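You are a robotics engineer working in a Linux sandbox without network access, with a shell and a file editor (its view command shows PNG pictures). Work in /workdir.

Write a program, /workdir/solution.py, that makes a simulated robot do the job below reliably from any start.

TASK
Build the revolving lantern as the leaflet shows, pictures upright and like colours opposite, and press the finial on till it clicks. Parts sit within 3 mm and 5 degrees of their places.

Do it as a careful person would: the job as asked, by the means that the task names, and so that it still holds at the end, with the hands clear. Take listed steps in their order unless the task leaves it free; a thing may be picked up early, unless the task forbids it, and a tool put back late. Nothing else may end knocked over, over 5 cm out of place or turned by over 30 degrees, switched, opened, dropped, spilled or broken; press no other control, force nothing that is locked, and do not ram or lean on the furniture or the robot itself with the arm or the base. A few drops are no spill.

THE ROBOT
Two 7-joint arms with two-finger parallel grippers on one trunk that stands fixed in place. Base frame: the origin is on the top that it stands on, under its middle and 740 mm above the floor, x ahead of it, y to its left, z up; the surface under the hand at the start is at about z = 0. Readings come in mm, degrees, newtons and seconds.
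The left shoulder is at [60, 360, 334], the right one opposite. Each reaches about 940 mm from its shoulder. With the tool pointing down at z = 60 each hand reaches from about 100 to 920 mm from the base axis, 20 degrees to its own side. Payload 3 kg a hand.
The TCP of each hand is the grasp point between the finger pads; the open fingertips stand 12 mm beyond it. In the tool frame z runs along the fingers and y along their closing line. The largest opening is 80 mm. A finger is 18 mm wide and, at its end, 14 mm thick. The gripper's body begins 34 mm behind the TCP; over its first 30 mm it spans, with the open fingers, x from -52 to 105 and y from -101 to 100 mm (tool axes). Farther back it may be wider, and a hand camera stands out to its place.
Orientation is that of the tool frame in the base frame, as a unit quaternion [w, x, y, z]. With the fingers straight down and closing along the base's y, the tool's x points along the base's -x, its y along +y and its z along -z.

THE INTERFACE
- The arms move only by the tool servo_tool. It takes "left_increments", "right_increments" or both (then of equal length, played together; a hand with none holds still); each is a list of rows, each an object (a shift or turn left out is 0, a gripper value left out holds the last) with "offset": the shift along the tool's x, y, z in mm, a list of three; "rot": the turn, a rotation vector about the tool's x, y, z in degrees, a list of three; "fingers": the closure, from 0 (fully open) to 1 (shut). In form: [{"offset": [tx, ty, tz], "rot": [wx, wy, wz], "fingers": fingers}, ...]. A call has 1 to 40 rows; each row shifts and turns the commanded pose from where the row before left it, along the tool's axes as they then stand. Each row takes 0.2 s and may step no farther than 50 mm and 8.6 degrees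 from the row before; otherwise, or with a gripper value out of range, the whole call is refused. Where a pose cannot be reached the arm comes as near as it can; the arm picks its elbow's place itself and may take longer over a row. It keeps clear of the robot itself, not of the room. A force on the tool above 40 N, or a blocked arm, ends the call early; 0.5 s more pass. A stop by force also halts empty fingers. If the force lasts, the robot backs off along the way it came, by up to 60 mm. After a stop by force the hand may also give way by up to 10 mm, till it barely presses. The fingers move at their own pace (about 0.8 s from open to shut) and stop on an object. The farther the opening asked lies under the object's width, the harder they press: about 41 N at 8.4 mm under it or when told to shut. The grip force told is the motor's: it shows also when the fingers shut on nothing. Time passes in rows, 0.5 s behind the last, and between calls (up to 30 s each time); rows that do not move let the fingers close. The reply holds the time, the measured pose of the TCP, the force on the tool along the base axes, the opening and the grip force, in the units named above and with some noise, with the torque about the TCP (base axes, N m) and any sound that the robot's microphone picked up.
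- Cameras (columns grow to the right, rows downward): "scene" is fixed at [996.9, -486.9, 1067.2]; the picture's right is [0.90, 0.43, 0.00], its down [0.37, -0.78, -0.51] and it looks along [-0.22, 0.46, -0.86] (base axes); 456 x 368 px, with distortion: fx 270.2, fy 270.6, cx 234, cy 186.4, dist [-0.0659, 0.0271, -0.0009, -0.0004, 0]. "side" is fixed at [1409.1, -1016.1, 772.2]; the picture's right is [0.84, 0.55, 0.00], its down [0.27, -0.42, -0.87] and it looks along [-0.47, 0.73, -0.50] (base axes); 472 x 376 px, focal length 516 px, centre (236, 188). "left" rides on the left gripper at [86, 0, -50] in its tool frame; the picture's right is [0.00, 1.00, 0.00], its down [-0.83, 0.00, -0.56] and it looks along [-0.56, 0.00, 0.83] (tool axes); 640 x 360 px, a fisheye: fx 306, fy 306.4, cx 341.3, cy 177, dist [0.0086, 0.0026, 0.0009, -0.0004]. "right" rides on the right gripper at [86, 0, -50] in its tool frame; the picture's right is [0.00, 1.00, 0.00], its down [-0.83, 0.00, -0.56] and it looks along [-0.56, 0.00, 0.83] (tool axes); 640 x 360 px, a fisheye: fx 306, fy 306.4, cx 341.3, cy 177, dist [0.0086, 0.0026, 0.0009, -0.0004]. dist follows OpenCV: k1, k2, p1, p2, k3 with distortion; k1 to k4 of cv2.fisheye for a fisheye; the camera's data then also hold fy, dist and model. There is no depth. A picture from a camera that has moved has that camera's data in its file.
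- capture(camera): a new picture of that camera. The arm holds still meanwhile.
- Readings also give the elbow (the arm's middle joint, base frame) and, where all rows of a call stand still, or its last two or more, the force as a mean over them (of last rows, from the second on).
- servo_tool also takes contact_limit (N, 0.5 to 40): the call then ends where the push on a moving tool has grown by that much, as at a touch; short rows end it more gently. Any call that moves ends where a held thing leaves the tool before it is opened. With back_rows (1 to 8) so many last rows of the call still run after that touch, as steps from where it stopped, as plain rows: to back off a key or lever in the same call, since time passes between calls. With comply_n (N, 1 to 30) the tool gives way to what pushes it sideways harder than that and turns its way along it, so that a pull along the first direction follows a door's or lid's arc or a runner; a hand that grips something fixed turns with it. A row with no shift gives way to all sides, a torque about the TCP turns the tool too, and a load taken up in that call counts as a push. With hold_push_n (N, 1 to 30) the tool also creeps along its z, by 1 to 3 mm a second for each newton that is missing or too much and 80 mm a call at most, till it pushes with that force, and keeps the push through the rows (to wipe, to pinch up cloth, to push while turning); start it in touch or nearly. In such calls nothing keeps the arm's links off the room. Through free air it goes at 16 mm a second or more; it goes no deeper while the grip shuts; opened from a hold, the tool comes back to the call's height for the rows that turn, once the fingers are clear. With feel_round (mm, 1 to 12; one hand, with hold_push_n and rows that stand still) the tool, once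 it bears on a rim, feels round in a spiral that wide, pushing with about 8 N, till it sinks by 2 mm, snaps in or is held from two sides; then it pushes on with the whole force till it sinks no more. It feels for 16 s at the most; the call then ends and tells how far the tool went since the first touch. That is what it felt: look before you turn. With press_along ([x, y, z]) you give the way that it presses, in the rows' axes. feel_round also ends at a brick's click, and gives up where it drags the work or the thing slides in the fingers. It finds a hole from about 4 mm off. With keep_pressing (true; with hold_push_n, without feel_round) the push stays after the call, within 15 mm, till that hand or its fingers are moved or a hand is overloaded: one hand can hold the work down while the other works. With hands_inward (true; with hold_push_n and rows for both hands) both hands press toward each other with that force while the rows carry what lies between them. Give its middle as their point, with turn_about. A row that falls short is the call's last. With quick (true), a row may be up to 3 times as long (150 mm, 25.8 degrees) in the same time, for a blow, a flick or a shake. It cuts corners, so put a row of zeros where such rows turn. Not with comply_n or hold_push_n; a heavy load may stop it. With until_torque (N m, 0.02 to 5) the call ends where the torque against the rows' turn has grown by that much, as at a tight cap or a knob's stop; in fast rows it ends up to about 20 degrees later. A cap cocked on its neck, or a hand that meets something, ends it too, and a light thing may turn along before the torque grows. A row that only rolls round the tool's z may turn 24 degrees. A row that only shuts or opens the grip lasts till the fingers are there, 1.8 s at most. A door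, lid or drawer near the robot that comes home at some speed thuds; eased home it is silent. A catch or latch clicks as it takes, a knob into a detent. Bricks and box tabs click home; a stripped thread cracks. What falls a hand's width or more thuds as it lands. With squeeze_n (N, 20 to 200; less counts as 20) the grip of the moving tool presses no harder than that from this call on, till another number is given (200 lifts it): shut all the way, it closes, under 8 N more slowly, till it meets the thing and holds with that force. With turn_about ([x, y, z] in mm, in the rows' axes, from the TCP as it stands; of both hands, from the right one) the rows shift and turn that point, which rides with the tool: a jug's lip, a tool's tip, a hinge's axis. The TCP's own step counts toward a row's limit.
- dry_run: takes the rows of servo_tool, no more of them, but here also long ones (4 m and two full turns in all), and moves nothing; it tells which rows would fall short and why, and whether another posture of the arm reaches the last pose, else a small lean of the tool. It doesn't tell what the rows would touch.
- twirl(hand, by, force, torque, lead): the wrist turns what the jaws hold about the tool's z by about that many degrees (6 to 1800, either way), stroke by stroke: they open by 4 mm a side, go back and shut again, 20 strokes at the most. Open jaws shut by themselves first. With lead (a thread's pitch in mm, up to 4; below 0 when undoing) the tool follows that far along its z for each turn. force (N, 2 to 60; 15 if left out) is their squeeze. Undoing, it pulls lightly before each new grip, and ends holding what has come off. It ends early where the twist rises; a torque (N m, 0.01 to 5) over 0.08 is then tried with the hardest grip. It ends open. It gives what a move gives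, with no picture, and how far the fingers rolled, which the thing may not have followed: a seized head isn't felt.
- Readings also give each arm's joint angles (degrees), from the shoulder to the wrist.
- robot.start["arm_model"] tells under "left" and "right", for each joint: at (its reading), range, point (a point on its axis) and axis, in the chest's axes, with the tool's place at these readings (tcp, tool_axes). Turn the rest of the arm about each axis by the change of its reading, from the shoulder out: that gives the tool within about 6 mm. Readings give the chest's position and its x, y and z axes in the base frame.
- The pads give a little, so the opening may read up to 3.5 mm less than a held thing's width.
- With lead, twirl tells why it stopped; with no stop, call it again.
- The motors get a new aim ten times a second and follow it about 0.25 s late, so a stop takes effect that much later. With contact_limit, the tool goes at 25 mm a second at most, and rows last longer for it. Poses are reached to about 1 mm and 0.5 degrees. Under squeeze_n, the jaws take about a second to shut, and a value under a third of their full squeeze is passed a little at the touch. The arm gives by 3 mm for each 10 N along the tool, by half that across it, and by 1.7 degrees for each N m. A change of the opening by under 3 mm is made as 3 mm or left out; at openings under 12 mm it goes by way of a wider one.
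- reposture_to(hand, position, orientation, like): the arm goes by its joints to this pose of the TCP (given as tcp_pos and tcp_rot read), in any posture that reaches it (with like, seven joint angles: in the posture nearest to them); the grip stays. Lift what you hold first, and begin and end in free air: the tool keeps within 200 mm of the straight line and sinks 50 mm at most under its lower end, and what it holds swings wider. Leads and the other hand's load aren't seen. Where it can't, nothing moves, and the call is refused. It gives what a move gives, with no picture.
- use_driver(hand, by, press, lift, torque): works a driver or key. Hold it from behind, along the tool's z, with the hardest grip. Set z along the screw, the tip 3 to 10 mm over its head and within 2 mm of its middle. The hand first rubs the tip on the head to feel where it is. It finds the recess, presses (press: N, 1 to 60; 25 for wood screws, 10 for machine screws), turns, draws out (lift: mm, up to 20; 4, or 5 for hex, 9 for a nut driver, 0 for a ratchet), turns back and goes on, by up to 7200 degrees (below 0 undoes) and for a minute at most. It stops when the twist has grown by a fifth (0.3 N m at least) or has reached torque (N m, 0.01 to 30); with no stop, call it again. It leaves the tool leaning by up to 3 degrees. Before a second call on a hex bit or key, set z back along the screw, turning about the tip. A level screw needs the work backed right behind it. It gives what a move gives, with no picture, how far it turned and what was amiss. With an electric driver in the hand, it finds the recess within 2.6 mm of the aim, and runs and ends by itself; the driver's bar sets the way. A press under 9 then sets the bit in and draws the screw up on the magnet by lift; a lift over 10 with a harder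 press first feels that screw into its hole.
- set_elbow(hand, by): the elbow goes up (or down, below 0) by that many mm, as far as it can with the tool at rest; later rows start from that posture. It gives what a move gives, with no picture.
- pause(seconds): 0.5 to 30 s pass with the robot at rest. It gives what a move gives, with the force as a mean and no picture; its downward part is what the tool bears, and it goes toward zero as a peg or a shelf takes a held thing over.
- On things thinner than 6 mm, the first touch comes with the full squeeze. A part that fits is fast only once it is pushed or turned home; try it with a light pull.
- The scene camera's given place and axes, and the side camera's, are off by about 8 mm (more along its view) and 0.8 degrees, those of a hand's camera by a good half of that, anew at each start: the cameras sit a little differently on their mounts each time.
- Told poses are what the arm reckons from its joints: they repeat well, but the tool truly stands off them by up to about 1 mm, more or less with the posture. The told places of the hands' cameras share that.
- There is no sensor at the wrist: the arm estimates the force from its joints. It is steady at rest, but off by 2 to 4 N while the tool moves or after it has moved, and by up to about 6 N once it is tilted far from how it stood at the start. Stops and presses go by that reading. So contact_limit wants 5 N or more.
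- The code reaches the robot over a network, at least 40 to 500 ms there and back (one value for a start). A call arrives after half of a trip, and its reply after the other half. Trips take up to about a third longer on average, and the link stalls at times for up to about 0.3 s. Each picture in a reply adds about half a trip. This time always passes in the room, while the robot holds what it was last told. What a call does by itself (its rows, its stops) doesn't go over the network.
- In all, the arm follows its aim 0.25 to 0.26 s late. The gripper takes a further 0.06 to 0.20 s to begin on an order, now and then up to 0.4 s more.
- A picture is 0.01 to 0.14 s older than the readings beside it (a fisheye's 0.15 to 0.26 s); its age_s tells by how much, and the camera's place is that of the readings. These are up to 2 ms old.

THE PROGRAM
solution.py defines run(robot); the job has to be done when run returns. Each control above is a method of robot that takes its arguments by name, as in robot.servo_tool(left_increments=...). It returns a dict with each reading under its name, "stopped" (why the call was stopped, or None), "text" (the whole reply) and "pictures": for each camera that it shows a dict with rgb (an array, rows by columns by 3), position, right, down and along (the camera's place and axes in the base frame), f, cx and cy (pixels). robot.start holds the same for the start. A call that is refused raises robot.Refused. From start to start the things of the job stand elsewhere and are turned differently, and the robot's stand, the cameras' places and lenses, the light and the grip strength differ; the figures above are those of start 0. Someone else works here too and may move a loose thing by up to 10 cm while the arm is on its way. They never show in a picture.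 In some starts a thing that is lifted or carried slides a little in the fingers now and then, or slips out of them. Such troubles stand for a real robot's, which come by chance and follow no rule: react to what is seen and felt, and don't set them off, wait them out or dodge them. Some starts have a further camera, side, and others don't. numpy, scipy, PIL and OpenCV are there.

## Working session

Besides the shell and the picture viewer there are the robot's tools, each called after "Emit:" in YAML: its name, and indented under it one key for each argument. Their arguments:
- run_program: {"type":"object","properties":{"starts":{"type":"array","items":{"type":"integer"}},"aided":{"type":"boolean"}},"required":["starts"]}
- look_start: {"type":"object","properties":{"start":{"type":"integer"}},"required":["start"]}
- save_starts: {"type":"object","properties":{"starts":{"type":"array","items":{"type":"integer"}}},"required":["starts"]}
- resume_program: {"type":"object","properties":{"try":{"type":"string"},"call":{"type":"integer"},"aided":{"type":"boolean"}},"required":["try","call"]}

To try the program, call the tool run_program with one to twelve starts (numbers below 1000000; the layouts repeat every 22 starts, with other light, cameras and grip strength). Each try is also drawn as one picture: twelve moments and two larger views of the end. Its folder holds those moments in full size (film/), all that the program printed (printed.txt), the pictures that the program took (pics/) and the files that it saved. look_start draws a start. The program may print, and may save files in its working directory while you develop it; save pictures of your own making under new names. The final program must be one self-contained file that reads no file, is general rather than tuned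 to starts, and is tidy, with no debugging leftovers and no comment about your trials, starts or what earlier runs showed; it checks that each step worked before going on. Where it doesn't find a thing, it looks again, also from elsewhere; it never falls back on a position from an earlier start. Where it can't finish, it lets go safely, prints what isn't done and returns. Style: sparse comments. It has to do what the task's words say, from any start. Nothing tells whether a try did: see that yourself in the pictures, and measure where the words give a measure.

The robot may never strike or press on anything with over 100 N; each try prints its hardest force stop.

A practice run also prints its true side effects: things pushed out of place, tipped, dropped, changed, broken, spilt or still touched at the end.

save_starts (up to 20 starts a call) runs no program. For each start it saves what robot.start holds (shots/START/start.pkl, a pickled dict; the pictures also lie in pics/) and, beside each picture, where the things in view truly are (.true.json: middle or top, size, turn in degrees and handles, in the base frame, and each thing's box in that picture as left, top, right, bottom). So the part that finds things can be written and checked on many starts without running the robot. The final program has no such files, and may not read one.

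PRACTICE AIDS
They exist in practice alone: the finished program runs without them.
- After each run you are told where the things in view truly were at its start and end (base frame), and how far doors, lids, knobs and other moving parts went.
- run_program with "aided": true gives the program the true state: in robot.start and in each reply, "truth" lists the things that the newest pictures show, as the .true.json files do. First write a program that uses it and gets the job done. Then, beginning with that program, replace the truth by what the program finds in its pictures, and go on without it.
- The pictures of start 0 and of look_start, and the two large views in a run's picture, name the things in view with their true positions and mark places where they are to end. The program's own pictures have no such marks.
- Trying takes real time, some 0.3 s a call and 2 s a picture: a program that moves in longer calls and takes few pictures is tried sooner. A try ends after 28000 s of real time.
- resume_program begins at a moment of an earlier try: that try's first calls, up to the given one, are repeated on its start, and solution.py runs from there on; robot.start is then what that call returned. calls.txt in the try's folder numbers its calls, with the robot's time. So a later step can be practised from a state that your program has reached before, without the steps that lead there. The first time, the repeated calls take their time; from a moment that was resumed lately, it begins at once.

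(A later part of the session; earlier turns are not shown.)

```bash
cd /workdir; cat src/f_fit.py src/f_mounts.py src/g_scene.py
```

```text
# ---------------------------------------------------------------- fitting outlines

GLOSSY = ('lacquer', 'maroon', 'slit')


def edges(solid, eye, step):
    """Points and directions along the lines that can form a solid's outline from the eye."""
    half, e, lines = solid.half, apply(inv(solid.pose), eye), []

    def line(middle, axis):
        n = int(np.sqrt(24 * half[axis] / step))
        t = (np.arange(n)[:, None] + .5) / max(n, 1) * 2 - 1
        lines.append((middle + t * half * np.eye(3)[axis], np.tile(np.eye(3)[axis], (n, 1))))

    def ring(middle, u, v, r):
        n = int(np.clip(12 * np.sqrt(r / step), 12, 90))
        c, s = circle(1, n).T[:, :, None]
        lines.append((middle + r * (c * u + s * v), c * v - s * u))

    if solid.paint == 'line':
        line(np.zeros(3), half.argmax())
    elif solid.form == 'box':
        for axis, a, b in itertools.product(range(3), (-1, 1), (-1, 1)):
            corner = np.insert([a, b], axis, 0) * half
            if (corner * (e - corner) > 0).sum() in (1, 1 + (solid.paint in GLOSSY)):
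                line(corner, axis)
    elif solid.form == 'rod':
        for z in (-half[2], half[2]):
            ring(z * UP, *np.eye(3)[:2], half[0])
        spread = np.arccos(min(1, half[0] / np.hypot(*e[:2])))
        for a in np.arctan2(e[1], e[0]) + np.array([-spread, spread]):
            line(half * [np.cos(a), np.sin(a), 0], 2)
    else:
        u, k = unit(np.cross(e, [.3, .5, .8])), half[0]**2 / (e @ e)
        ring(k * e, u, np.cross(unit(e), u), half[0] * np.sqrt(1 - k))
    points, directions = (np.vstack(x) for x in zip(*lines or [(np.zeros((0, 3)),) * 2]))
    return apply(solid.pose, points), directions @ solid.pose[:3, :3].T


def paints_hit(solids, eye, rays):
    """Distances to the solids, and the paint that each ray meets; glossy ones do not show at a grazing angle."""
    hits = cast(solids, eye, rays)
    first = np.where(np.isfinite(hits.min(0)), hits.argmin(0), -1)
    seen = np.array([s.paint or '' for s in solids] + [''])[first]
    for i in set(first[np.isin(seen, GLOSSY)]):
        s, at = solids[i], np.flatnonzero(first == i)
        face = (np.abs(apply(inv(s.pose), eye + rays[at] * hits[i, at, None])) - s.half).argmax(1)
        seen[at[(np.abs(dot(rays[at], s.pose[:3, :3].T[face])) < .36) & (s.form == 'box')]] = ''
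    return hits, seen


def visible_outline(view, own, others):
    """Where a part's paints should end in a view: points, pixels, outward normals and paints."""
    step = max(1., np.linalg.norm(own[0].pose[:3, 3] - view.eye) / 100)
    unclear = (None, 'vague') if step < 1.3 else (None, 'vague', 'slit')
    pieces = [edges(s, view.eye, step) + (s.paint,) for s in own if s.paint not in unclear]
    points, directions = (np.vstack([p[i] for p in pieces]) for i in (0, 1))
    paints = np.concatenate([[p[2]] * len(p[0]) for p in pieces])
    pixels = view.project(points)
    normals = unit(view.project(points + .1 * directions) - pixels) @ [[0, 1], [-1, 0]]
    keep = view.shows(pixels, 6)
    points, pixels, normals, paints = points[keep], pixels[keep], normals[keep], paints[keep]
    distance, sides = np.linalg.norm(points - view.eye, axis=1), []
    for side in (-1, 1):
        rays = view.rays(pixels + side * 1.2 * normals)
        hits, seen = paints_hit(own + view.fingers + others, view.eye, rays)
        sides.append((seen, hits.min(0) - distance, hits[len(own):].min(0) - distance))
    seen, depths, other_depths = np.array([s[0] for s in sides]), *np.array([s[1:] for s in sides]).swapaxes(0, 1)
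    in_a, in_b = seen == paints
    inner, outer = np.where(in_a, depths, depths[::-1])
    keep = (in_a != in_b) & (np.abs(inner) < 12) & (outer > -6) & (seen != 'vague').all(0)
    keep |= (paints == 'line') & (np.abs(depths) < 3).all(0) & (np.abs(np.minimum(depths, 9).sum(0)) < 1)
    keep &= other_depths.min(0) > -4
    return points[keep], pixels[keep], (normals * np.where(in_a, 1, -1)[:, None])[keep], paints[keep]


def trace(view, pixels, normals, paints, reach):
    """How far outward from the pixels each paint ends, or a dark line runs, in the picture, and how surely."""
    steps = np.arange(-reach - 2, reach + 2.1, .5)
    lines = pixels[:, None] + steps[:, None] * normals[:, None]
    sideways = normals[:, None] @ [[0, 1], [-1, 0]]
    colours = np.mean([view.read(view.image, lines + k * sideways) for k in (-1, 0, 1)], 0)
    steep = np.linalg.norm(colours[:, 2:] - colours[:, :-2], axis=2)[:, 2:-2]
    green = colours[paints == 'line', :, 1]
    steep[paints == 'line'] = np.maximum(np.minimum(green[:, :-6], green[:, 6:]) - green[:, 3:-3], 0)
    before, peak, after = steep[:, :-2], steep[:, 1:-1], steep[:, 2:]
    gate = np.ones_like(peak)
    for paint in set(paints) - {'line'}:
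        like = likeness(paint, colours[paints == paint])
        gate[paints == paint] = like[:, :-8] * (1 - (0 if paint == 'paper' else .9) * like[:, 8:])
    sure = gate * ramp(peak, .01, .08) * ((peak >= before) & (peak > after))
    best = (sure * np.sqrt(peak) * np.exp(-.7 * (steps[4:-4] / reach)**2)).argmax(1)
    at = np.arange(len(pixels)), best
    between = (before[at] - after[at]) / np.minimum(before[at] - 2 * peak[at] + after[at], -1e-6) / 4
    return steps[4:-4][best] + np.clip(between, -.25, .25), sure[at]


def leverage(T, points, gradients):
    """Change of the residuals with a small twist of the frame T."""
    g = gradients @ T[:3, :3]
    return np.hstack([g, np.radians(np.cross(apply(inv(T), points), g))])


def outline_terms(view, own, others, reach):
    points, pixels, normals, paints = visible_outline(view, own, others)
    if not len(points):
        return points, points, *np.zeros((3, 0))
    gradients = np.stack([dot(view.project(points + .1 * e) - pixels, normals) * 10 for e in np.eye(3)], 1)
    # From close by, the shapes are less exact than the pixels.
    grain = np.maximum(1, .4 * np.linalg.norm(gradients, axis=1))
    offsets, sure = trace(view, pixels, normals, paints, round(reach * np.median(grain)))
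    return points, gradients / grain[:, None], offsets / grain, sure, paints != 'line'


def robust_solve(J, offsets, sure, prior, stiffness, reach):
    """The step that explains the offsets best; outliers count less and less."""
    x = np.zeros(J.shape[1])
    for scale in np.geomspace(reach, max(.5, reach / 5), 8):
        w = sure / (1 + ((offsets - J @ x) / scale)**2)**2
        x = np.linalg.solve(J.T * w @ J + np.diag(stiffness), J.T * w @ offsets - stiffness * prior)
    return x


def fit(views, shape, T, spread, others, pivot=None, reaches=(8, 4, 2)):
    """The pose of a part that matches its outline in the views, and the share of it that is found there.

    spread tells how far the part may be off T, as shifts and turns in the frame pivot."""
    pivot = T if pivot is None else pivot
    # Beside the pose, each view has a shift of its own, and a width by which the paints spill over their edges.
    stiffness = np.maximum(np.r_[spread, np.ravel([[v.slack] * 3 + [.4] for v in views])], 1e-3)**-2
    total = np.zeros(len(stiffness))
    for reach in reaches:
        frame, own = pivot @ twist(total[:6]), total[6:].reshape(-1, 4)
        terms = [outline_terms(v, placed(moved(frame @ inv(pivot) @ T, shift), shape), others, reach)
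                 for v, shift in zip(views, own[:, :3])]
        points, gradients, offsets, sure, spills = (np.concatenate(x) for x in zip(*terms))
        if len(points) < 6:
            return T, 0.
        counts = [len(t[0]) for t in terms]
        weights = np.minimum(1, 80 / np.repeat(counts, counts))
        J = np.c_[leverage(frame, points, gradients), block_diag(*[np.c_[t[1], t[4]] for t in terms])]
        offsets = offsets - spills * np.repeat(own[:, 3], counts)
        step = robust_solve(J, offsets, sure * weights, total, stiffness, reach)
        total += step
    share = weights @ (np.minimum(1, 2 * sure) * (np.abs(offsets - J @ step) < 1)) / max(weights.sum(), 20)
    return pivot @ twist(total[:6]) @ inv(pivot) @ T, float(share)


# ---------------------------------------------------------------- the cameras' mounts

# Points and directions of the lines where the dark pads meet the white fingers, with the hand wide open.
PAD_EDGES = np.array([[(9, -49, 3.5), (9, 49, 3.5), (0, -49, -4.8), (0, 49, -4.8)], [UP, UP, (1, 0, 0), (1, 0, 0)]])


def ray_miss(p1, r1, p2, r2):
    """How far two rays pass each other (about in pixels), and how far along each they do."""
    n = np.cross(r1, r2)
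    square, apart = dot(n, n) + 1e-12, p2 - p1
    d1, d2 = dot(np.cross(apart, r2), n) / square, dot(np.cross(apart, r1), n) / square
    return 300 * dot(apart, n) / np.sqrt(square) / np.hypot(d1, d2), d1, d2


def shared_features(views):
    """For each feature that two views show: their indices, and its ray in each camera's frame."""
    sift, features = cv2.SIFT_create(contrastThreshold=.015, enable_precise_upscale=True), []
    for v in views:
        points, marks = sift.detectAndCompute(cv2.cvtColor(v.rgb, cv2.COLOR_RGB2GRAY), None)
        small = np.array([p.size < 8 for p in points])
        features.append((v.local_rays(np.array([p.pt for p in points])[small]),
                         np.sqrt(marks / marks.sum(1, keepdims=True))[small]))
    told, pairs = np.array([v.told for v in views]), []
    for i, j in itertools.combinations(range(len(views)), 2):
        (a, marks_a), (b, marks_b) = features[i], features[j]
        unlike = np.sqrt(np.maximum(0, 2 - 2 * marks_a @ marks_b.T))
        m, n = np.nonzero(unlike < .6)
        miss, d1, d2 = ray_miss(told[i, :3, 3], a[m] @ told[i, :3, :3].T, told[j, :3, 3], b[n] @ told[j, :3, :3].T)
        off = (np.abs(miss) > 8) | (np.minimum(d1, d2) < 120)
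        unlike[m[off], n[off]] = 2
        best, (first, second) = unlike.argmin(1), np.partition(unlike, 1, 1)[:, :2].T
        sure = (first < .45) & (first < .75 * second) & (unlike.argmin(0)[best] == np.arange(len(a)))
        pairs += [(i, j, *a[k], *b[best[k]]) for k in np.flatnonzero(sure)]
    pairs = np.array(pairs)
    return (*pairs[:, :2].T.astype(int), pairs[:, 2:5], pairs[:, 5:8])


def pad_rays(views):
    """Rays to the pads' edges, in the frame of one hand's camera."""
    view, (middles, directions) = views[0], PAD_EDGES
    points = middles[:, None] + np.linspace(-5, 5, 7)[:, None] * directions[:, None]
    brightness = np.log(np.median([v.image.mean(2) for v in views], 0) + .05)

    def pixels(p):
        return view.project(apply(view.tool, p))

    shifts = grid(*[np.arange(-10, 10.1, .7)] * 3)[:, None]
    inside, outside = (view.read(brightness, pixels(points.reshape(-1, 3) * [1, k, 1] + shifts)) for k in (.985, 1.015))
    points = points + shifts[np.minimum(outside - inside, .7).sum(1).argmax()]
    normals = unit(pixels(points + .1 * directions[:, None]) - pixels(points)) @ [[0, 1], [-1, 0]]
    normals *= np.sign(dot(normals, pixels(points * [1, 1.01, 1]) - pixels(points)))[..., None]
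    offsets = [np.median([trace(v, p, n, np.full(7, 'dark'), 3)[0] for v in views]) for p, n in zip(pixels(points), normals)]
    return view.local_rays(pixels(points[:, 3]) + normals[:, 3] * np.c_[offsets])


def calibrate(views):
    """How each camera really sits on its hand, from the features that the views share and from its own fingers."""
    i, j, rays_i, rays_j = shared_features(views)
    told, hands = np.array([v.told for v in views]), [HANDS.index(v.hand) for v in views]
    own = [[v for v in views if v.hand == hand] for hand in HANDS]
    pads = [pad_rays(vs) for vs in own]
    spread = np.array([[5, 5, 5, .5, .5, .5]] * 2 + [[.4, .4, .4, .04, .04, .04]] * len(views))

    def misses(x):
        d = x.reshape(-1, 6) * spread
        cameras = [inv(vs[0].tool) @ vs[0].told @ twist(mount) for vs, mount in zip(own, d)]
        at_pads = [ray_miss(T[:3, 3], rays @ T[:3, :3].T, *PAD_EDGES)[0] for T, rays in zip(cameras, pads)]
        d = d[hands] + d[2:]
        eyes = told[:, :3, 3] + (told[:, :3, :3] @ d[:, :3, None])[..., 0]
        R = told[:, :3, :3] @ Rotation.from_rotvec(d[:, 3:], degrees=True).as_matrix()
        a, b = np.einsum('nab,nb->na', R[i], rays_i), np.einsum('nab,nb->na', R[j], rays_j)
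        return np.r_[np.ravel(at_pads), ray_miss(eyes[i], a, eyes[j], b)[0]]

    x, weights = np.zeros(spread.size), np.r_[np.full(8, 100.), np.full(len(i), 6.)]
    for reach in (20, 5, 2.5):
        now = misses(x)
        J = np.array([misses(x + .01 * e) - now for e in np.eye(len(x))]).T / .01
        x += robust_solve(J, -now, weights, x, np.ones(len(x)), reach)
    return {hand: twist(d) for hand, d in zip(HANDS, x.reshape(-1, 6) * spread)}


# ---------------------------------------------------------------- the scene

FINIAL_REST = pose(z=10.5, pitch=109) @ pose(z=-9.5)
ON_TABLE = np.array([6, 6, 0, 0, 0, 6.])
# How far a part that rests somewhere may be off its assumed pose (shifts, then turns).
PLAY = {'frame': [6, 6, 3, 5, 5, 6], 'light': [6, 6, 0, 0, 0, 0], 'drum': [6, 6, 0, 0, 0, 0],
        'finial': [6, 6, 0, 0, 0, 20], 'post': [.3, .3, 0, 1, 1, 1], 'spindle': [.3, .3, 0, 1, 1, 0],
        'panel': [1.5, .8, 0, 2, 0, .7], 'leaflet': [10, 20, 0, 0, 0, 2]}
# Where a measurement from close by starts: what holds parts may have turned, and panels lean in their slots.
STARTS = {'panel': [pose(y=y, roll=lean) for y, lean in grid((0, -4, 4), (0, -2.5, 2.5, -5, 5))],
          **dict.fromkeys(('panel stand', 'post stand', 'base'),
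                          [pose(y=y, yaw=turn) for y, turn in ((0, 0), (0, -6), (0, 6), (-4, 0), (4, 0))])}
LOOSE = ('base', 'frame', 'roof', 'post stand', 'panel stand', 'drum', 'light', 'finial')
SEATS = {'post stand': {'spindle': pose(-80, 0, 6), **{f'post#{i}': pose(x, 0, 7) for i, x in enumerate(POST_SLOTS)}},
         'panel stand': {f'panel#{i}': pose(0, y, 8) for i, y in enumerate(PANEL_SLOTS)}}
TABLE = box(1500, 1500, -50, 0)
FOUND = .25


class Scene:
    """The poses of all known things by name, and what each stands in or is built on."""

    def __init__(self):
        self.poses, self.carriers = {}, {}

    def copy(self):
        scene = Scene()
        scene.poses, scene.carriers = dict(self.poses), dict(self.carriers)
        return scene

    def riders(self, name):
        return [rider for rider, carrier in self.carriers.items() if carrier == name]

    def solids(self, but=()):
        return [s for name, T in self.poses.items() if name not in but for s in solids_of(name, T)]

    def move(self, name, T):
        if name not in self.poses:
            for rider, seat in SEATS.get(name, {}).items():
                self.poses[rider], self.carriers[rider] = seat, name
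        change = T @ inv(self.poses.get(name, np.eye(4)))
        self.poses.update({rider: change @ self.poses[rider] for rider in self.riders(name)})
        self.poses[name] = T

    def straighten(self):
        """Parts lean loosely in their stands; for planning they count as upright."""
        for stand, seats in SEATS.items():
            self.poses.update({name: self.poses[stand] @ seats[name] for name in self.riders(stand)})

    def measure(self, name, views, start=None, reaches=(8, 4, 2)):
        kind, T = kind_of(name), self.poses[name] if start is None else start
        pivot = T @ inv(FINIAL_REST) if kind == 'finial' else T
        views = [v for v in views if np.linalg.norm(v.project(T[:3, 3]) - v.centre) < 400]
        if not views:
            return T, 0.
        return fit(views, LOOKS[kind], T, PLAY.get(kind, ON_TABLE), self.solids([name]), pivot, reaches)

    def pinpoint(self, name, views, start):
        offsets = STARTS.get(kind_of(name), [np.eye(4)])
        return max((self.measure(name, views, start @ offset) for offset in offsets), key=lambda f: f[1])

    def find_leaflets(self, views):
        found = [self.measure('leaflet', views, T @ pose(yaw=facing), (12, 6, 3))
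                 for _, T in Maps(views, [], (440, 720)).find('leaflet', 8) for facing in (0, 180)]
        kept = []
        for T, share in sorted(found, key=lambda f: -f[1]):
            if share > .42 and all(abs(T[1, 3] - other[1, 3]) > 420 for other in kept):
                kept.append(T)
        self.poses.update({f'leaflet#{i}': T for i, T in enumerate(kept)})
        return len(kept)

    def find(self, kind, views, maps):
        """Puts a loose part where it fits best, apart from the other things; tells how well it does."""
        best, others = (0., None), self.solids([kind] + self.riders(kind))
        for score, T in maps.find(kind, 6 if kind == 'finial' else 2):
            if score < .4 or clearances(others, np.r_[T[:2, 3], 9, 9][None])[0] < -3:
                continue
            starts = {'frame': [T @ pose(z=12), T], 'finial': [T @ FINIAL_REST, T @ pose(8, yaw=180) @ FINIAL_REST]}
            for start in starts.get(kind, [T]):
                trial = self.copy()
                trial.move(kind, start)
                found, share = trial.measure(kind, views)
                best = max(best, (share * score, found), key=lambda b: b[0])
        if best[0] > FOUND:
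            self.move(kind, best[1])
        return best[0]

    def yellowness(self, panel, views):
        points, solids = apply(self.poses[panel], grid(range(-36, 37, 6), (-2, 2), range(30, 101, 5))), self.solids()
        rgb = np.vstack([v.colours(points)[v.sees(points, solids, 1)] for v in views])
        return np.median(np.log((rgb[:, 1] + .02) / (rgb[:, 2] + .02)))
```

```bash
cd /workdir; cat src/h_plan.py src/i_body.py
```

```text
# ---------------------------------------------------------------- planning

SWIVELS = np.arange(-60, 61, 15.)
FINGER_BALLS = 12


def cover(solids, radius=8.):
    """Balls that fill the given solids."""
    balls = []
    for s in solids:
        r = min(radius, max(s.half.min(), 4))
        inner = np.maximum(s.half - r, 0)
        points = grid(*(np.linspace(-h, h, int(np.ceil(h / 9)) + 1) for h in inner))
        if s.form != 'box':
            points[:, :2] *= np.minimum(1, inner[0] / (np.hypot(*points[:, :2].T) + 1e-9))[:, None]
        balls.append(np.c_[apply(s.pose, points), np.full(len(points), r)])
    return np.vstack(balls)


def rate(arm, poses, ways, gap, solids, now):
    """How well the arm goes straight from each tool pose along each of the ways, and the joints at the first way's end.

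    The score is 0 where the arm falls short or touches a solid."""
    scores, starts = np.zeros(len(poses)), np.zeros((len(poses), 7))
    ways = np.array([np.broadcast_to(way, (len(poses), 3)) for way in ways])
    steps = (np.linalg.norm(ways, axis=2).max(1) // 25).astype(int) + 1
    level_jaws = np.abs(poses[:, 2, 1]) < .2
    index, room = np.flatnonzero(level_jaws & arm.may_reach(poses)), np.full(len(poses), 30.)
    for way, t in [(ways[0], 0)] + [(way, (i + 1) / n) for way, n in zip(ways, steps) for i in range(n)]:
        gaps = clearances(solids, placed_balls(moved(poses[index], t * way[index]), arm.hand_balls(gap)), 15)
        body = np.where(gaps[:, :FINGER_BALLS].min(1) > .5, gaps[:, FINGER_BALLS:].min(1), 0)
        room[index] = np.minimum(room[index], 2 * body)
        index = index[room[index] > 0]
    if not len(index):
        return scores, starts
    index, swivel = np.repeat(index, len(SWIVELS)), np.tile(SWIVELS, len(index))
    room, joints = room[index], arm.solve(poses[index], swivel)[None]
    for leg in range(len(ways) + 1):
        if leg:
            goals = moved(poses[index], ways[leg - 1, index])
            joints = np.concatenate([joints, arm.follow(joints[0], goals, steps[leg - 1])[None]])
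        keep = ~np.isnan(joints[leg, :, 0])
        if keep.any():
            room[keep] = np.minimum(room[keep], clearances(solids, arm.balls(joints[leg, keep]), 30).min(1))
        keep &= room > 0
        if not keep.any():
            return scores, starts
        index, swivel, room, joints = index[keep], swivel[keep], room[keep], joints[:, keep]
    bend = -np.degrees(joints[:, :, 3].max(0))
    ease = np.exp(-np.abs(swivel) / 250 - np.abs(joints[1] - now).max(1) / 25) * (.4 + .6 * ramp(bend, 35, 60))
    score = (1 - np.exp(-(room / 8)**1.6)) * ease
    order = np.argsort(score)
    scores[index[order]], starts[index[order]] = score[order], joints[1, order]
    return scores, starts


def waypoints(arm, start, goal, count=900):
    """Joint poses above and around the way from start to goal, the nearer ones first."""
    random, spread = np.random.default_rng(0), np.linspace(0, 1, count)[:, None]
    vias = start + random.choice([0, .25, .5, .75, 1], (count, 1), p=[.27, .14, .18, .14, .27]) * (goal - start)
    vias = np.clip(vias + random.normal(0, [.3, .3, .3, .4, .7, .7, .7], (count, 7)) * spread, arm.low, arm.high)
    aside = random.normal([-.3, 0, 0], [.4, .4, 0], (count, 3)) * random.choice([0, 1, 1], (count, 1))
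    rise = random.uniform(20, np.minimum(60 + 900 * spread, 300))
    vias = arm.follow(vias, moved(arm.frames(vias)[:, 7], rise * (UP + aside)), 4)
    return vias[~np.isnan(vias[:, 0])]


def route(arm, start, goal, tool_balls, solids, margin):
    """Joint poses that lead from start to goal in straight legs, clear of the solids; None if none do."""
    ends = np.array([start, goal])
    end_tcp = arm.frames(ends)[:, 7, :3, 3]
    end_room = clearances(solids, arm.balls(ends, tool_balls), 40).min(1)

    def free(q):
        # The margin is less near the two ends, where things may be close.
        away = np.linalg.norm(arm.frames(q)[:, 7, None, :3, 3] - end_tcp, axis=2)
        near = np.minimum(away / 8 + np.maximum(end_room, 0), away / 2 + end_room) - 2
        return clearances(solids, arm.balls(q, tool_balls), margin + 1).min(1) > np.minimum(margin, near.min(1))

    def clear(a, b):
        q = np.linspace(a, b, int(np.abs(a - b).max() / .03) + 6)
        return free(q[2::5]).all() and free(q).all()

    def shortened(way):
        if len(way) < 3:
            return way
        k = next(k for k in range(len(way) - 1, 0, -1) if k == 1 or clear(way[0], way[k]))
        return way[:1] + shortened(way[k:])

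    if clear(start, goal):
        return [start, goal]
    # Two trees of ways grow from the ends till they share a pose.
    vias, trees = waypoints(arm, start, goal), ([[start]], [[goal]])
    for via in vias[free(vias)][:250]:
        for tree in trees:
            nearest = sorted(tree[1:], key=lambda way: np.linalg.norm(way[-1] - via) + len(way) / 4)[:2]
            for way in tree[:1] + nearest:
                if clear(way[-1], via):
                    tree.append(way + [via])
                    break
        if all(tree[-1][-1] is via for tree in trees):
            return shortened(trees[0][-1] + trees[1][-1][-2::-1])
    return None


# ---------------------------------------------------------------- moving and looking

Load = namedtuple('Load', 'name in_hand start carrier origin')
CAMERA = pose(86, 0, -50, pitch=-34)
# Tool poses (point, heading, tilt, spin) from which the right hand looks the table over; the left mirrors them.
SURVEY = (((700, -200, 390), 0, 0, -100), ((600, -330, 400), 0, -15, 180), ((720, -480, 380), 0, 0, 90),
          ((720, -160, 380), 10, 5, 100), ((790, -110, 340), 15, 25, 15), ((790, -430, 340), 0, 25, 0))
PARKING = ((520, -470, 440), 0, 0, 90)


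class Body:
    """The robot with what it knows of its surroundings."""

    def __init__(self, robot):
        self.robot, self.state = robot, robot.start
        self.arms = {hand: Arm(hand, self.state['chest position']) for hand in HANDS}
        self.scene, self.clutter = Scene(), []
        self.loads, self.aims, self.clicked = dict.fromkeys(HANDS), {}, False
        self.mounts = {hand: np.eye(4) for hand in HANDS}
        self.greys = {hand: np.full(3, 128.) for hand in HANDS}

    def call(self, control, **arguments):
        try:
            self.state = getattr(self.robot, control)(**arguments)
        except self.robot.Refused as refusal:
            raise Refusal(f'a move was refused: {refusal}')
        self.clicked |= any(sound in str(self.state.get('heard')) for sound in ('snap', 'click'))
        return self.state['stopped']

    def tool(self, hand):
        T = moved(np.eye(4), self.state[hand + '_tcp_pos'])
        T[:3, :3] = Rotation.from_quat(np.roll(self.state[hand + '_tcp_rot'], -1)).as_matrix()
        return T

    def joints(self, hand):
        return self.arms[hand].from_readings(self.state[hand + '_joint angles'])

    def gap(self, hand):
        return self.state[hand + '_finger_gap']

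    def force(self, hand):
        return np.array(self.state[hand + '_ft_force'], float)

    def held(self, hand):
        return self.tool(hand) @ self.loads[hand].in_hand

    def obstacles(self, but=(), scene=None):
        return (scene or self.scene).solids(but) + self.clutter + [TABLE, box(200, 900, 0, 130, 245)]

    def bulk(self, hand, q, margin=0.):
        """Solids that cover an arm and its hand."""
        balls = self.arms[hand].balls(q, [(0, -55, -50, 75), (0, 55, -50, 75), (50, 0, -60, 75)]).reshape(-1, 4)
        return [ball(r + margin, 0)._replace(pose=pose(x, y, z)) for x, y, z, r in balls]

    def glide(self, hand, T, speed=150., gap=None, **options):
        """Moves the tool straight to T or, with a contact limit, till it touches."""
        change = inv(self.tool(hand)) @ T
        shift, turn = change[:3, 3], rotvec(change[:3, :3])
        n = int(max(np.linalg.norm(shift) / (.2 * speed), np.linalg.norm(turn) / 6)) + 1
        rows = [{'offset': (shift @ twist(np.r_[0, 0, 0, turn * i / n])[:3, :3] / n).tolist(),
                 'rot': (turn / n).tolist()} for i in range(n)]
        if gap is not None:
            rows[0]['fingers'] = 1 - gap / 80
        for i in range(0, n, 40):
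            stopped = self.call('servo_tool', **{hand + '_increments': rows[i:i + 40]}, **options)
            if stopped and 'contact_limit' not in options:
                raise Failed(f'the {hand} arm was stopped: {stopped}')
            if stopped:
                return stopped

    def nudge(self, hand, shift, speed=150., **options):
        return self.glide(hand, moved(self.tool(hand), shift), speed, **options)

    def fingers(self, hand, gap, **options):
        self.call('servo_tool', **{hand + '_increments': [{'fingers': 1 - gap / 80}]}, **options)

    def travel(self, hand, goal):
        """Takes the arm to the joint pose by a clear way."""
        arm, load = self.arms[hand], self.loads[hand]
        balls = arm.hand_balls(self.gap(hand))
        if load:
            # It may slide down in the fingers.
            shapes = [solids_of(load.name, moved(load.in_hand, -sag * self.tool(hand)[2, :3])) for sag in (0, 14)]
            balls = np.vstack([balls, *map(cover, shapes)])
        solids, self.aims[hand] = self.obstacles() + self.bulk(OTHER[hand], self.joints(OTHER[hand])), goal
        for margin in (25, 12, 4):
            legs = route(arm, self.joints(hand), goal, balls, solids, margin)
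            if legs:
                break
        else:
            raise NoWay(f'the {hand} arm finds no clear way')
        log('ROUTE', hand, margin, len(legs) - 1)  #DEV
        # Given a long leg at once, the robot would choose a way of its own.
        for a, b in zip(legs, legs[1:]):
            for q in np.linspace(a, b, int(np.abs(b - a).max()) + 2)[1:]:
                self.swing(hand, q)

    def swing(self, hand, q, halvings=3):
        """Goes straight to a joint pose; a way that is refused as a whole is taken in halves."""
        T = self.arms[hand].frames(q)[0, 7]
        try:
            stopped = self.call('reposture_to', hand=hand, position=T[:3, 3].tolist(), like=self.arms[hand].to_readings(q),
                                orientation=np.roll(Rotation.from_matrix(T[:3, :3]).as_quat(), 1).tolist())
        except Refusal:
            log('NOTE refused', halvings)  #DEV
            if not halvings:
                raise
            self.swing(hand, (self.joints(hand) + q) / 2, halvings - 1)
            return self.swing(hand, q, halvings - 1)
        if stopped:
            raise Failed(f'the {hand} arm was stopped on its way: {stopped}')

    def posture(self, hand, point, heading, tilt, spin):
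        s = self.arms[hand].side
        T = tool_pose(np.multiply(point, [1, s, 1]), heading * s, tilt, spin * s)
        return self.arms[hand].solve(T[None], np.zeros(1))[0]

    def park(self, hand):
        q = self.posture(hand, *PARKING)
        if np.abs(q - self.joints(hand)).max() > .1:
            try:
                self.travel(hand, q)
            except NoWay:
                self.travel(OTHER[hand], self.posture(OTHER[hand], *PARKING))
                self.travel(hand, q)

    def approach(self, hand, goal):
        """Travels once the other arm is out of the way."""
        self.park(OTHER[hand])
        self.travel(hand, goal)

    def look(self, hand, past_load=True, settle=True):
        if settle:
            self.call('pause', seconds=.5)
        view = View(self.robot.capture(camera=hand)['pictures'][hand], hand, self.tool(hand), self.gap(hand))
        view.pose = view.told @ self.mounts[hand]
        self.greys[hand] = view.balance(self.greys[hand])
        if past_load and self.loads[hand]:
            view.fingers += solids_of(self.loads[hand].name, self.held(hand))
        return view

    def survey(self):
        views = []
        for hand in HANDS:
            for viewpoint in SURVEY:
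                self.approach(hand, self.posture(hand, *viewpoint))
                views.append(self.look(hand))
        return views

    def get_bearings(self):
        """Rises clear of the table, looks it over, sets the cameras' mounts right and finds all parts."""
        for hand in HANDS:
            self.nudge(hand, UP * max(0, 420 - self.tool(hand)[2, 3]), 220, gap=80)
        self.scene.poses['unknown'] = pose()
        self.park('right')
        views = self.survey()
        del self.scene.poses['unknown']
        self.mounts = calibrate(views)
        for v in views:
            v.pose = v.told @ self.mounts[v.hand]
        self.scene.find_leaflets(views)
        for kind in LOOSE:
            if kind in ('base', 'finial'):
                maps = Maps(views, self.scene.solids(), y_range=(-680, 640))
            if self.scene.find(kind, views, maps) <= FOUND:
                raise Failed(f'the {kind} is nowhere to be seen')
        self.clutter = Maps(views, self.scene.solids(), (500, 920), (-560, 560)).clutter()
        return views
```

```bash
cd /workdir; cat src/j_build.py
```

```text
# ---------------------------------------------------------------- how each part is handled

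def grips(tips, tilts, along=(0,), aside=(0,)):
    """Grips from above that bring the fingertips down to the given height."""
    return np.array([tool_pose((x, y, tips + 12 * np.cos(np.radians(t)) + 9 * abs(np.sin(np.radians(t)))), 0, t)
                     for t, x, y in grid(tilts, along, aside)])


def turns(count):
    return np.array([pose(yaw=a) for a in np.arange(count) * 360 / count])


def lying_grip(yaw, tilt):
    """A grip on the lying finial from any side."""
    middle = pose(6.6 * abs(np.sin(np.radians(yaw))), yaw=yaw)
    back = (1.5 + 9 * abs(np.sin(np.radians(tilt))) - 9.5) / np.cos(np.radians(tilt)) + 12
    return inv(FINIAL_REST) @ middle @ tool_pose((0, 0, 9.5), 0, tilt) @ pose(z=-back)


# turns: how often a grip repeats around the part; width: between the pads; opening: on the way to it;
# entry: length of the way into its seat; support: what it is built on; seats: its places there.
Handling = namedtuple('Handling', 'grips turns width opening entry support seats')
ROUND = 24
HANDLING = {
    'light': Handling(grips(6.5, range(-50, 51, 10)), ROUND, 40, 56, 4, 'base', [pose(z=18)]),
    'spindle': Handling(grips(58, range(-30, 31, 5)), ROUND, 6, 26, 12, 'light', [pose(z=6)]),
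    'drum': Handling(grips(57, range(-40, 41, 10)), ROUND, 14, 34, 54, 'light', [pose(z=33)]),
    'post': Handling(grips(98, range(-50, 51, 5)), 4, 16, 30, 11, 'base', [pose(x, y, 7) for x, y in CORNERS]),
    'panel': Handling(grips(88, range(-30, 31, 5), (-25, 0, 25)), 2, 4, 15, 121, 'base', turns(4) @ pose(0, 53, 18)),
    'frame': Handling(grips(1.5, range(-30, 31, 10), aside=(-53.15, 53.15)), 4, 33.5, 52, 11, 'base', [pose(z=128)]),
    'roof': Handling(grips(37, range(-50, 51, 10)), 4, 26, 46, 8, 'frame', [pose(z=4)]),
    'finial': Handling(np.array([tool_pose((0, 0, 13), 0, s * t) @ pose(z=-6) for t in range(65, 86, 5)
                                 for s in (-1, 1)]), ROUND, 21, 42, 8, 'roof', [pose(z=53)]),
}
LYING_SIDES = np.vstack([grid(grid((0, 180), range(-30, 31, 15)).sum(1), range(-40, 41, 10)),
                         grid((90, 270), range(-30, 31, 10))])
LYING_GRIPS = np.array([lying_grip(*side) for side in LYING_SIDES])
HOVER = 60.
MEETING = np.array([500., 0., 480.])
# Where to try next if a part stands on the rim of its seat.
PECKS = np.vstack([[(0, 0), (0, 0)], circle(1.3, 4)[[0, 2, 1, 3]], circle(2.3, 8)[[1, 5, 3, 7, 0, 4, 2, 6]]])

# Tool poses whose camera looks at the origin from all sides, and the boxes by which a hand hides things.
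LOOKOUTS = np.array([pose(yaw=side) @ tool_pose(apply(pose(pitch=rise), (-far, 0, 0)), pan, 90 - rise, 180) @ inv(CAMERA)
                     for side, rise, far, pan in grid(range(0, 360, 15), (20, 30, 40, 50), (270, 340, 420), (-30, 0, 30))])
PALM = [box(30, 101, -115, -34), box(35, 22, -95, -42, 75)]

Grasp = namedtuple('Grasp', 'hand name grip start')


def level(T):
    return pose(*T[:3, 3], yaw_of(T))


def facing(seat, T, count):
    """The seat turned about its axis as near to T as the part's symmetry allows."""
    yaw = yaw_of(inv(seat) @ T)
    return seat @ pose(yaw=yaw if count == ROUND else np.round(yaw * count / 360) * 360 / count)


def refit(views, shape, T, others, pivot, tight, wide, rises=(0,)):
    """A pose near T or, if that fits clearly better, one farther off, higher or lower; and its share."""
    near = fit(views, shape, T, tight, others, pivot, (5, 3, 2))
    reaches = (14, 7, 4, 2) if len(rises) == 1 else (7, 4, 2)
    far = max((fit(views, shape, moved(T, rise * UP), wide, others, pivot, reaches) for rise in rises), key=lambda f: f[1])
    return far if far[1] > near[1] + .11 * (tight != wide) else near


# ---------------------------------------------------------------- picking and placing

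class Hands(Body):
    def call(self, control, **arguments):
        stopped = super().call(control, **arguments)
        for hand, load in self.loads.items():
            if load and self.gap(hand) < .55 * HANDLING[kind_of(load.name)].width:
                self.scene.poses[load.name], self.loads[hand] = self.held(hand), None
                raise Missing(load.name, 'slipped out of the fingers')
        return stopped

    def locate(self, hand, name):
        """Measures a part from close by, with the stand that it is in."""
        scene, view = self.scene, self.look(hand)
        whole, before = scene.carriers.get(name, name), scene.poses[name]
        T, share = scene.pinpoint(whole, [view], scene.poses[whole])
        if share < .35:
            raise Missing(whole)
        scene.move(whole, T)
        if np.linalg.norm((scene.poses[name] - before)[:3, 3]) > 9:
            raise Failed(f'the {kind_of(name)} has been shifted')
        if whole != name:
            start = T @ SEATS[whole][name] if whole in SEATS else scene.poses[name]
            T, share = scene.pinpoint(name, [view], start)
            if share < .35 and kind_of(name) == 'panel':
                raise Missing(name)
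            # Wood hardly shows against the wood of its stand.
            scene.move(name, T if share > .3 else start)

    def grasp(self, grasp):
        hand, name, grip, start = grasp
        h = HANDLING[kind_of(name)]
        self.fingers(hand, h.opening)
        self.approach(hand, start)
        self.locate(hand, name)
        goal = self.scene.poses[name] @ grip
        self.glide(hand, moved(goal, 28 * UP), 60)
        self.glide(hand, goal, 25, contact_limit=8)
        if np.linalg.norm((self.tool(hand) - goal)[:3, 3]) > 2.5:
            if kind_of(name) == 'panel':
                # A finger that has landed on a leaning neighbour tips it aside.
                self.fingers(hand, h.opening + 14)
            raise Missing(name, 'could not be reached')
        self.fingers(hand, 0)
        if not .55 * h.width < self.gap(hand) < h.width + (12 if name == 'finial' else 3):
            raise Missing(name, 'was missed')

    def pick(self, grasp):
        hand, name = grasp.hand, grasp.name
        self.grasp(grasp)
        T, carrier = self.scene.poses.pop(name), self.scene.carriers.pop(name, None)
        in_hand = inv(self.tool(hand)) @ T
        in_hand[1, 3] = inv(grasp.grip)[1, 3]
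        origin = level(inv(self.scene.poses[carrier]) @ T) if carrier else T
        self.loads[hand] = Load(name, in_hand, grasp.start, carrier, origin)
        self.nudge(hand, 25 * UP, 30)
        among_posts = np.linalg.norm((T - self.scene.poses['base'])[:2, 3]) < 80
        self.nudge(hand, max(HOVER - 25, HANDLING[kind_of(name)].entry * among_posts) * UP, 80)

    def release(self, hand, T, carrier=None):
        """Lets go of the part, which then is at T, and rises."""
        name, self.loads[hand] = self.loads[hand].name, None
        self.scene.poses[name] = T
        if carrier:
            self.scene.carriers[name] = carrier
        self.fingers(hand, HANDLING[kind_of(name)].opening)
        self.nudge(hand, 45 * UP, 60)

    def ease_off(self, hand):
        """The spindle may spring out of the light as the jaws open, so the palm holds it down and leaves it slowly."""
        self.nudge(hand, -2.5 * UP, 50, gap=14)
        self.call('pause', seconds=1)
        self.nudge(hand, 7 * UP, 2)

    def set_down(self, hand, T):
        """Lowers the part from over T till it rests on the table."""
        goal = T @ inv(self.loads[hand].in_hand)
        self.glide(hand, moved(goal, 12 * UP), 50)
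        self.glide(hand, moved(goal, -5 * UP), 12, contact_limit=5)
        self.release(hand, T)

    def post_witness(self, hand, seat):
        """Brings the other hand's camera to where it shows the held part and its seat from the side, if it can."""
        other, tool, kind = OTHER[hand], self.tool(hand), kind_of(self.loads[hand].name)
        now = self.joints(hand)[None]
        seated = self.arms[hand].follow(now, moved(tool, (seat - self.held(hand))[:3, 3])[None], 6)
        busy = self.bulk(hand, np.vstack([now, seated[~np.isnan(seated[:, 0])]]), 25)
        middle = tool[:3, 3] * [1, 1, .5]
        tools = moved(LOOKOUTS, middle)
        tools = tools[(tools[:, 0, 3] > 450) & ((tools[:, 1, 3] - middle[1]) * self.arms[other].side < 0)]
        scores, starts = rate(self.arms[other], tools, [0 * UP], self.gap(other), self.obstacles() + busy, self.joints(other))
        screens = self.scene.solids() + placed(tool, PALM + finger_boxes(self.gap(hand)))
        targets = [cover(solids_of(kind, self.held(hand)))[:, :3], apply(pose(*seat[:2, 3], 20), np.c_[circle(70), [0] * 12])]
        for k in np.flatnonzero(scores):
            eye = (tools[k] @ CAMERA)[:3, 3]
            shown = [np.mean(cast(screens, eye, unit(p - eye)).min(0) > np.linalg.norm(p - eye, axis=1)) for p in targets]
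            scores[k] *= np.prod(shown) * (.2 + abs(unit(middle - eye) @ tool[:3, 1])) * 300 / np.linalg.norm(middle - eye)
        for k in np.argsort(-scores)[:min(3, (scores > .05).sum())]:
            log('NOTE witness', round(scores[k], 2), (tools[k] @ CAMERA)[:3, 3] - middle)  #DEV
            try:
                self.travel(other, starts[k])
                return [other]
            except NoWay:
                continue
        return []

    def watch(self, hands, support, but=(), first=False):
        """Pictures from the hands that agree on where the lantern or a stand is; this is measured anew."""
        scene, views = self.scene, [self.look(hand, past_load=False, settle=hand == hands[0]) for hand in hands]
        whole = scene.carriers.get(support, support)
        firm = [whole] + [n for n in scene.riders(whole) if kind_of(n) in ('post', 'frame') and n not in but]
        firm = ['roof'] if support == 'roof' else firm
        scene.move(whole, moved(scene.poses[whole], -first * scene.poses[whole][2, 3] * UP))
        start, wide = scene.poses[firm[0]], [6, 6, 1.5, .2, .2, 6]
        shape = [s for n in firm for s in placed(inv(start) @ scene.poses[n], LOOKS[kind_of(n)])]
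        others, load = scene.solids(firm), self.loads[hands[0]]
        others += solids_of(load.name, self.held(hands[0])) if load else []
        for view in views[1:]:
            view.fingers, view.slack = view.fingers + views[0].fingers + placed(views[0].tool, PALM), .6
        found, share = refit(views, shape, start, others, start, wide if first else [.5, .5, .4, .1, .1, .3], wide)
        if first and share < .3:
            raise Missing(whole)
        scene.move(whole, level(found) @ inv(start) @ scene.poses[whole])
        for view in views[1:]:
            view.slack = 0.
            seen, share = fit([view], shape, found, [1.5, 1.5, 1.5, .15, .15, .15], others, reaches=(5, 3, 2))
            if share > .3:
                view.pose = found @ inv(seen) @ view.pose
        return views

    def measure_load(self, hand, views):
        """The held part may have slid in the fingers."""
        load = self.loads[hand]
        T, _ = refit(views, LOOKS[kind_of(load.name)], self.held(hand), self.scene.solids(), self.tool(hand),
                     [.7, .4, .7, .15, .7, .15], [2.5, .4, 2.5, .15, 4, .15], range(-24, 13, 4))
        if np.abs(T - self.held(hand))[:3, 3].max() > 3: log('NOTE slid', (T - self.held(hand))[:3, 3].round(1))  #DEV
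        self.loads[hand] = load._replace(in_hand=inv(self.tool(hand)) @ T)
        return solids_of(load.name, T)

    def sight(self, hands, support, first=False):
        """Measures what the held part goes on and, in the same pictures, the part itself."""
        scene, views = self.scene, self.watch(hands, support, first=first)
        load = self.measure_load(hands[0], views)
        if first and support in ('light', 'frame'):
            scene.poses[support] = fit(views, SHAPES[support], scene.poses[support], [.7, .7, .3, 0, 0, .5],
                                       scene.solids([support]) + load, reaches=(4, 2))[0]

    def insert(self, hand, support, seat):
        """Brings the held part from over its seat down into it, lets go and checks it."""
        name, whole = self.loads[hand].name, self.scene.carriers.get(support, support)
        h, hands = HANDLING[kind_of(name)], [hand] + self.post_witness(hand, self.scene.poses[support] @ seat)

        def goal(rise, aside=(0, 0)):
            T = facing(level(self.scene.poses[support]) @ seat, self.held(hand), h.turns)
            return moved(T @ inv(self.loads[hand].in_hand), [*aside, rise])

        def short():
            return (self.tool(hand) - goal(0))[2, 3]

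        def entered():
            return short() < .85 * h.entry - 1

        self.sight(hands, support, first=True)
        self.glide(hand, goal(h.entry + 9), 40)
        self.sight(hands, support)
        pushes, self.clicked = 0, False
        for attempt, aside in enumerate(PECKS):
            aside = aside * (not entered())
            self.glide(hand, goal(min(short(), h.entry) + 3, aside), 15)
            # It is to bear lightly on its seat: a light part may bounce out if it is dropped the last bit.
            if self.glide(hand, goal(-2, aside), 15, contact_limit=7):
                self.nudge(hand, -1.5 * UP, 10)
            self.sight(hands, support)
            log('   SHORT', name, short(), (self.tool(hand) - goal(0))[:2, 3])  #DEV
            if entered() and name == 'finial':
                self.press(hand)
                pushes += 2
            elif entered() and 1.8 < short() < 12 and name != 'spindle':
                self.nudge(hand, -(short() + 8) * UP, 10, contact_limit=12)
                self.sight(hands, support)
                pushes += 1
                log('   PUSHED', name, short(), (self.tool(hand) - goal(0))[:2, 3])  #DEV
            strained = attempt < 2 and np.linalg.norm((self.tool(hand) - goal(0))[:2, 3]) > 2
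            if self.clicked if name == 'finial' else short() < 2.4 and not strained:
                T = goal(0) @ self.loads[hand].in_hand
                if support == 'light' and name == 'spindle' and inv(self.loads[hand].in_hand)[2, 3] < 51:
                    self.ease_off(hand)
                self.release(hand, T, whole)
                return self.check(hands, name, support)
            if pushes > 3:
                break
        raise Failed(f'the {kind_of(name)} does not go into its place')

    def press(self, hand):
        """Presses the held part down, harder and harder, till it clicks; then takes the load off."""
        depth = 0
        while not self.clicked and depth < 24:
            if self.nudge(hand, -3 * UP, 10, contact_limit=40):
                return
            depth += 3
            log('NOTE press', self.force(hand)[2], self.clicked)  #DEV
        self.nudge(hand, max(depth - 2, 0) * UP, 20)

    def put_back(self, hand):
        load = self.loads[hand]
        self.approach(hand, load.start)
        if load.carrier:
            self.insert(hand, load.carrier, load.origin)
        else:
            self.set_down(hand, load.origin)

    def check(self, hands, name, support):
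        """Looks whether a part that was let go sits in its place; if it does not, it counts as loose again."""
        views = self.watch(hands, support, [name])
        seat = self.scene.poses[name]
        T, share = refit(views, LOOKS[kind_of(name)], seat, self.scene.solids([name]), seat,
                         [1, 1, .5, .5, .5, 1], [4, 4, 1.5, 3, 3, 4], (1, 5, 9, 13))
        off = inv(seat) @ T
        log('   CHECK', round(share, 2), off[:3, 3], lean_of(off))  #DEV
        if share < .25:
            del self.scene.carriers[name]
            raise Missing(name, 'does not show in its place')
        if name != 'finial' and (max(np.hypot(*off[:2, 3]), off[2, 3]) > 3 or lean_of(off) > 5):
            self.scene.poses[name] = T
            del self.scene.carriers[name]
            raise Failed(f'the {kind_of(name)} does not sit right')

    def seek(self, name, hand):
        """Finds a thing anew: looks from where the hand is, then from the best points of the survey."""
        kind, scene, last = kind_of(name), self.scene, self.scene.poses[name][:3, 3]
        lost = [name] + scene.riders(name)

        def remoteness(lookout):
            eye = apply(inv(self.arms[lookout[0]].frames(lookout[1])[0, 7] @ CAMERA), last)
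            return np.linalg.norm(eye)**3 / eye[2]**2

        views = [self.look(hand)]
        for hand, q in sorted([(h, self.posture(h, *v)) for h in HANDS for v in SURVEY], key=remoteness)[:6]:
            self.approach(hand, q)
            views.append(self.look(hand))
            if len(views) < 3:
                continue
            fits = [(*scene.pinpoint(name, views, seat), carrier) for carrier, seat in self.vacancies(name)]
            T, share, carrier = max(fits, key=lambda f: f[1], default=(None, 0, None))
            if share > .45:
                scene.poses[name], scene.carriers[name] = T, carrier
                return
            if kind in PROBES:
                span = 50 * len(views)
                maps = Maps(views, scene.solids(lost), (max(last[0] - span, 440), min(last[0] + span, 960)),
                            (last[1] - span, last[1] + span))
                if scene.find(kind, views, maps) > FOUND:
                    scene.carriers.pop(name, None)
                    return
        raise Lost(f'the {kind} is nowhere to be seen')

    def vacancies(self, name):
        """The free places for a part in the lantern and in the stands, as (carrier, pose)."""
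        kind, scene, places = kind_of(name), self.scene, []
        if kind in HANDLING and scene.carriers.get(HANDLING[kind].support, HANDLING[kind].support) == 'base':
            places += [('base', level(scene.poses[HANDLING[kind].support]) @ seat) for seat in HANDLING[kind].seats]
        places += [(stand, scene.poses[stand] @ seats[name]) for stand, seats in SEATS.items() if name in seats]
        taken = [T for other, T in scene.poses.items() if kind_of(other) == kind and other != name]
        return [(c, T) for c, T in places if all(np.linalg.norm((T - other)[:3, 3]) > 20 for other in taken)]
```

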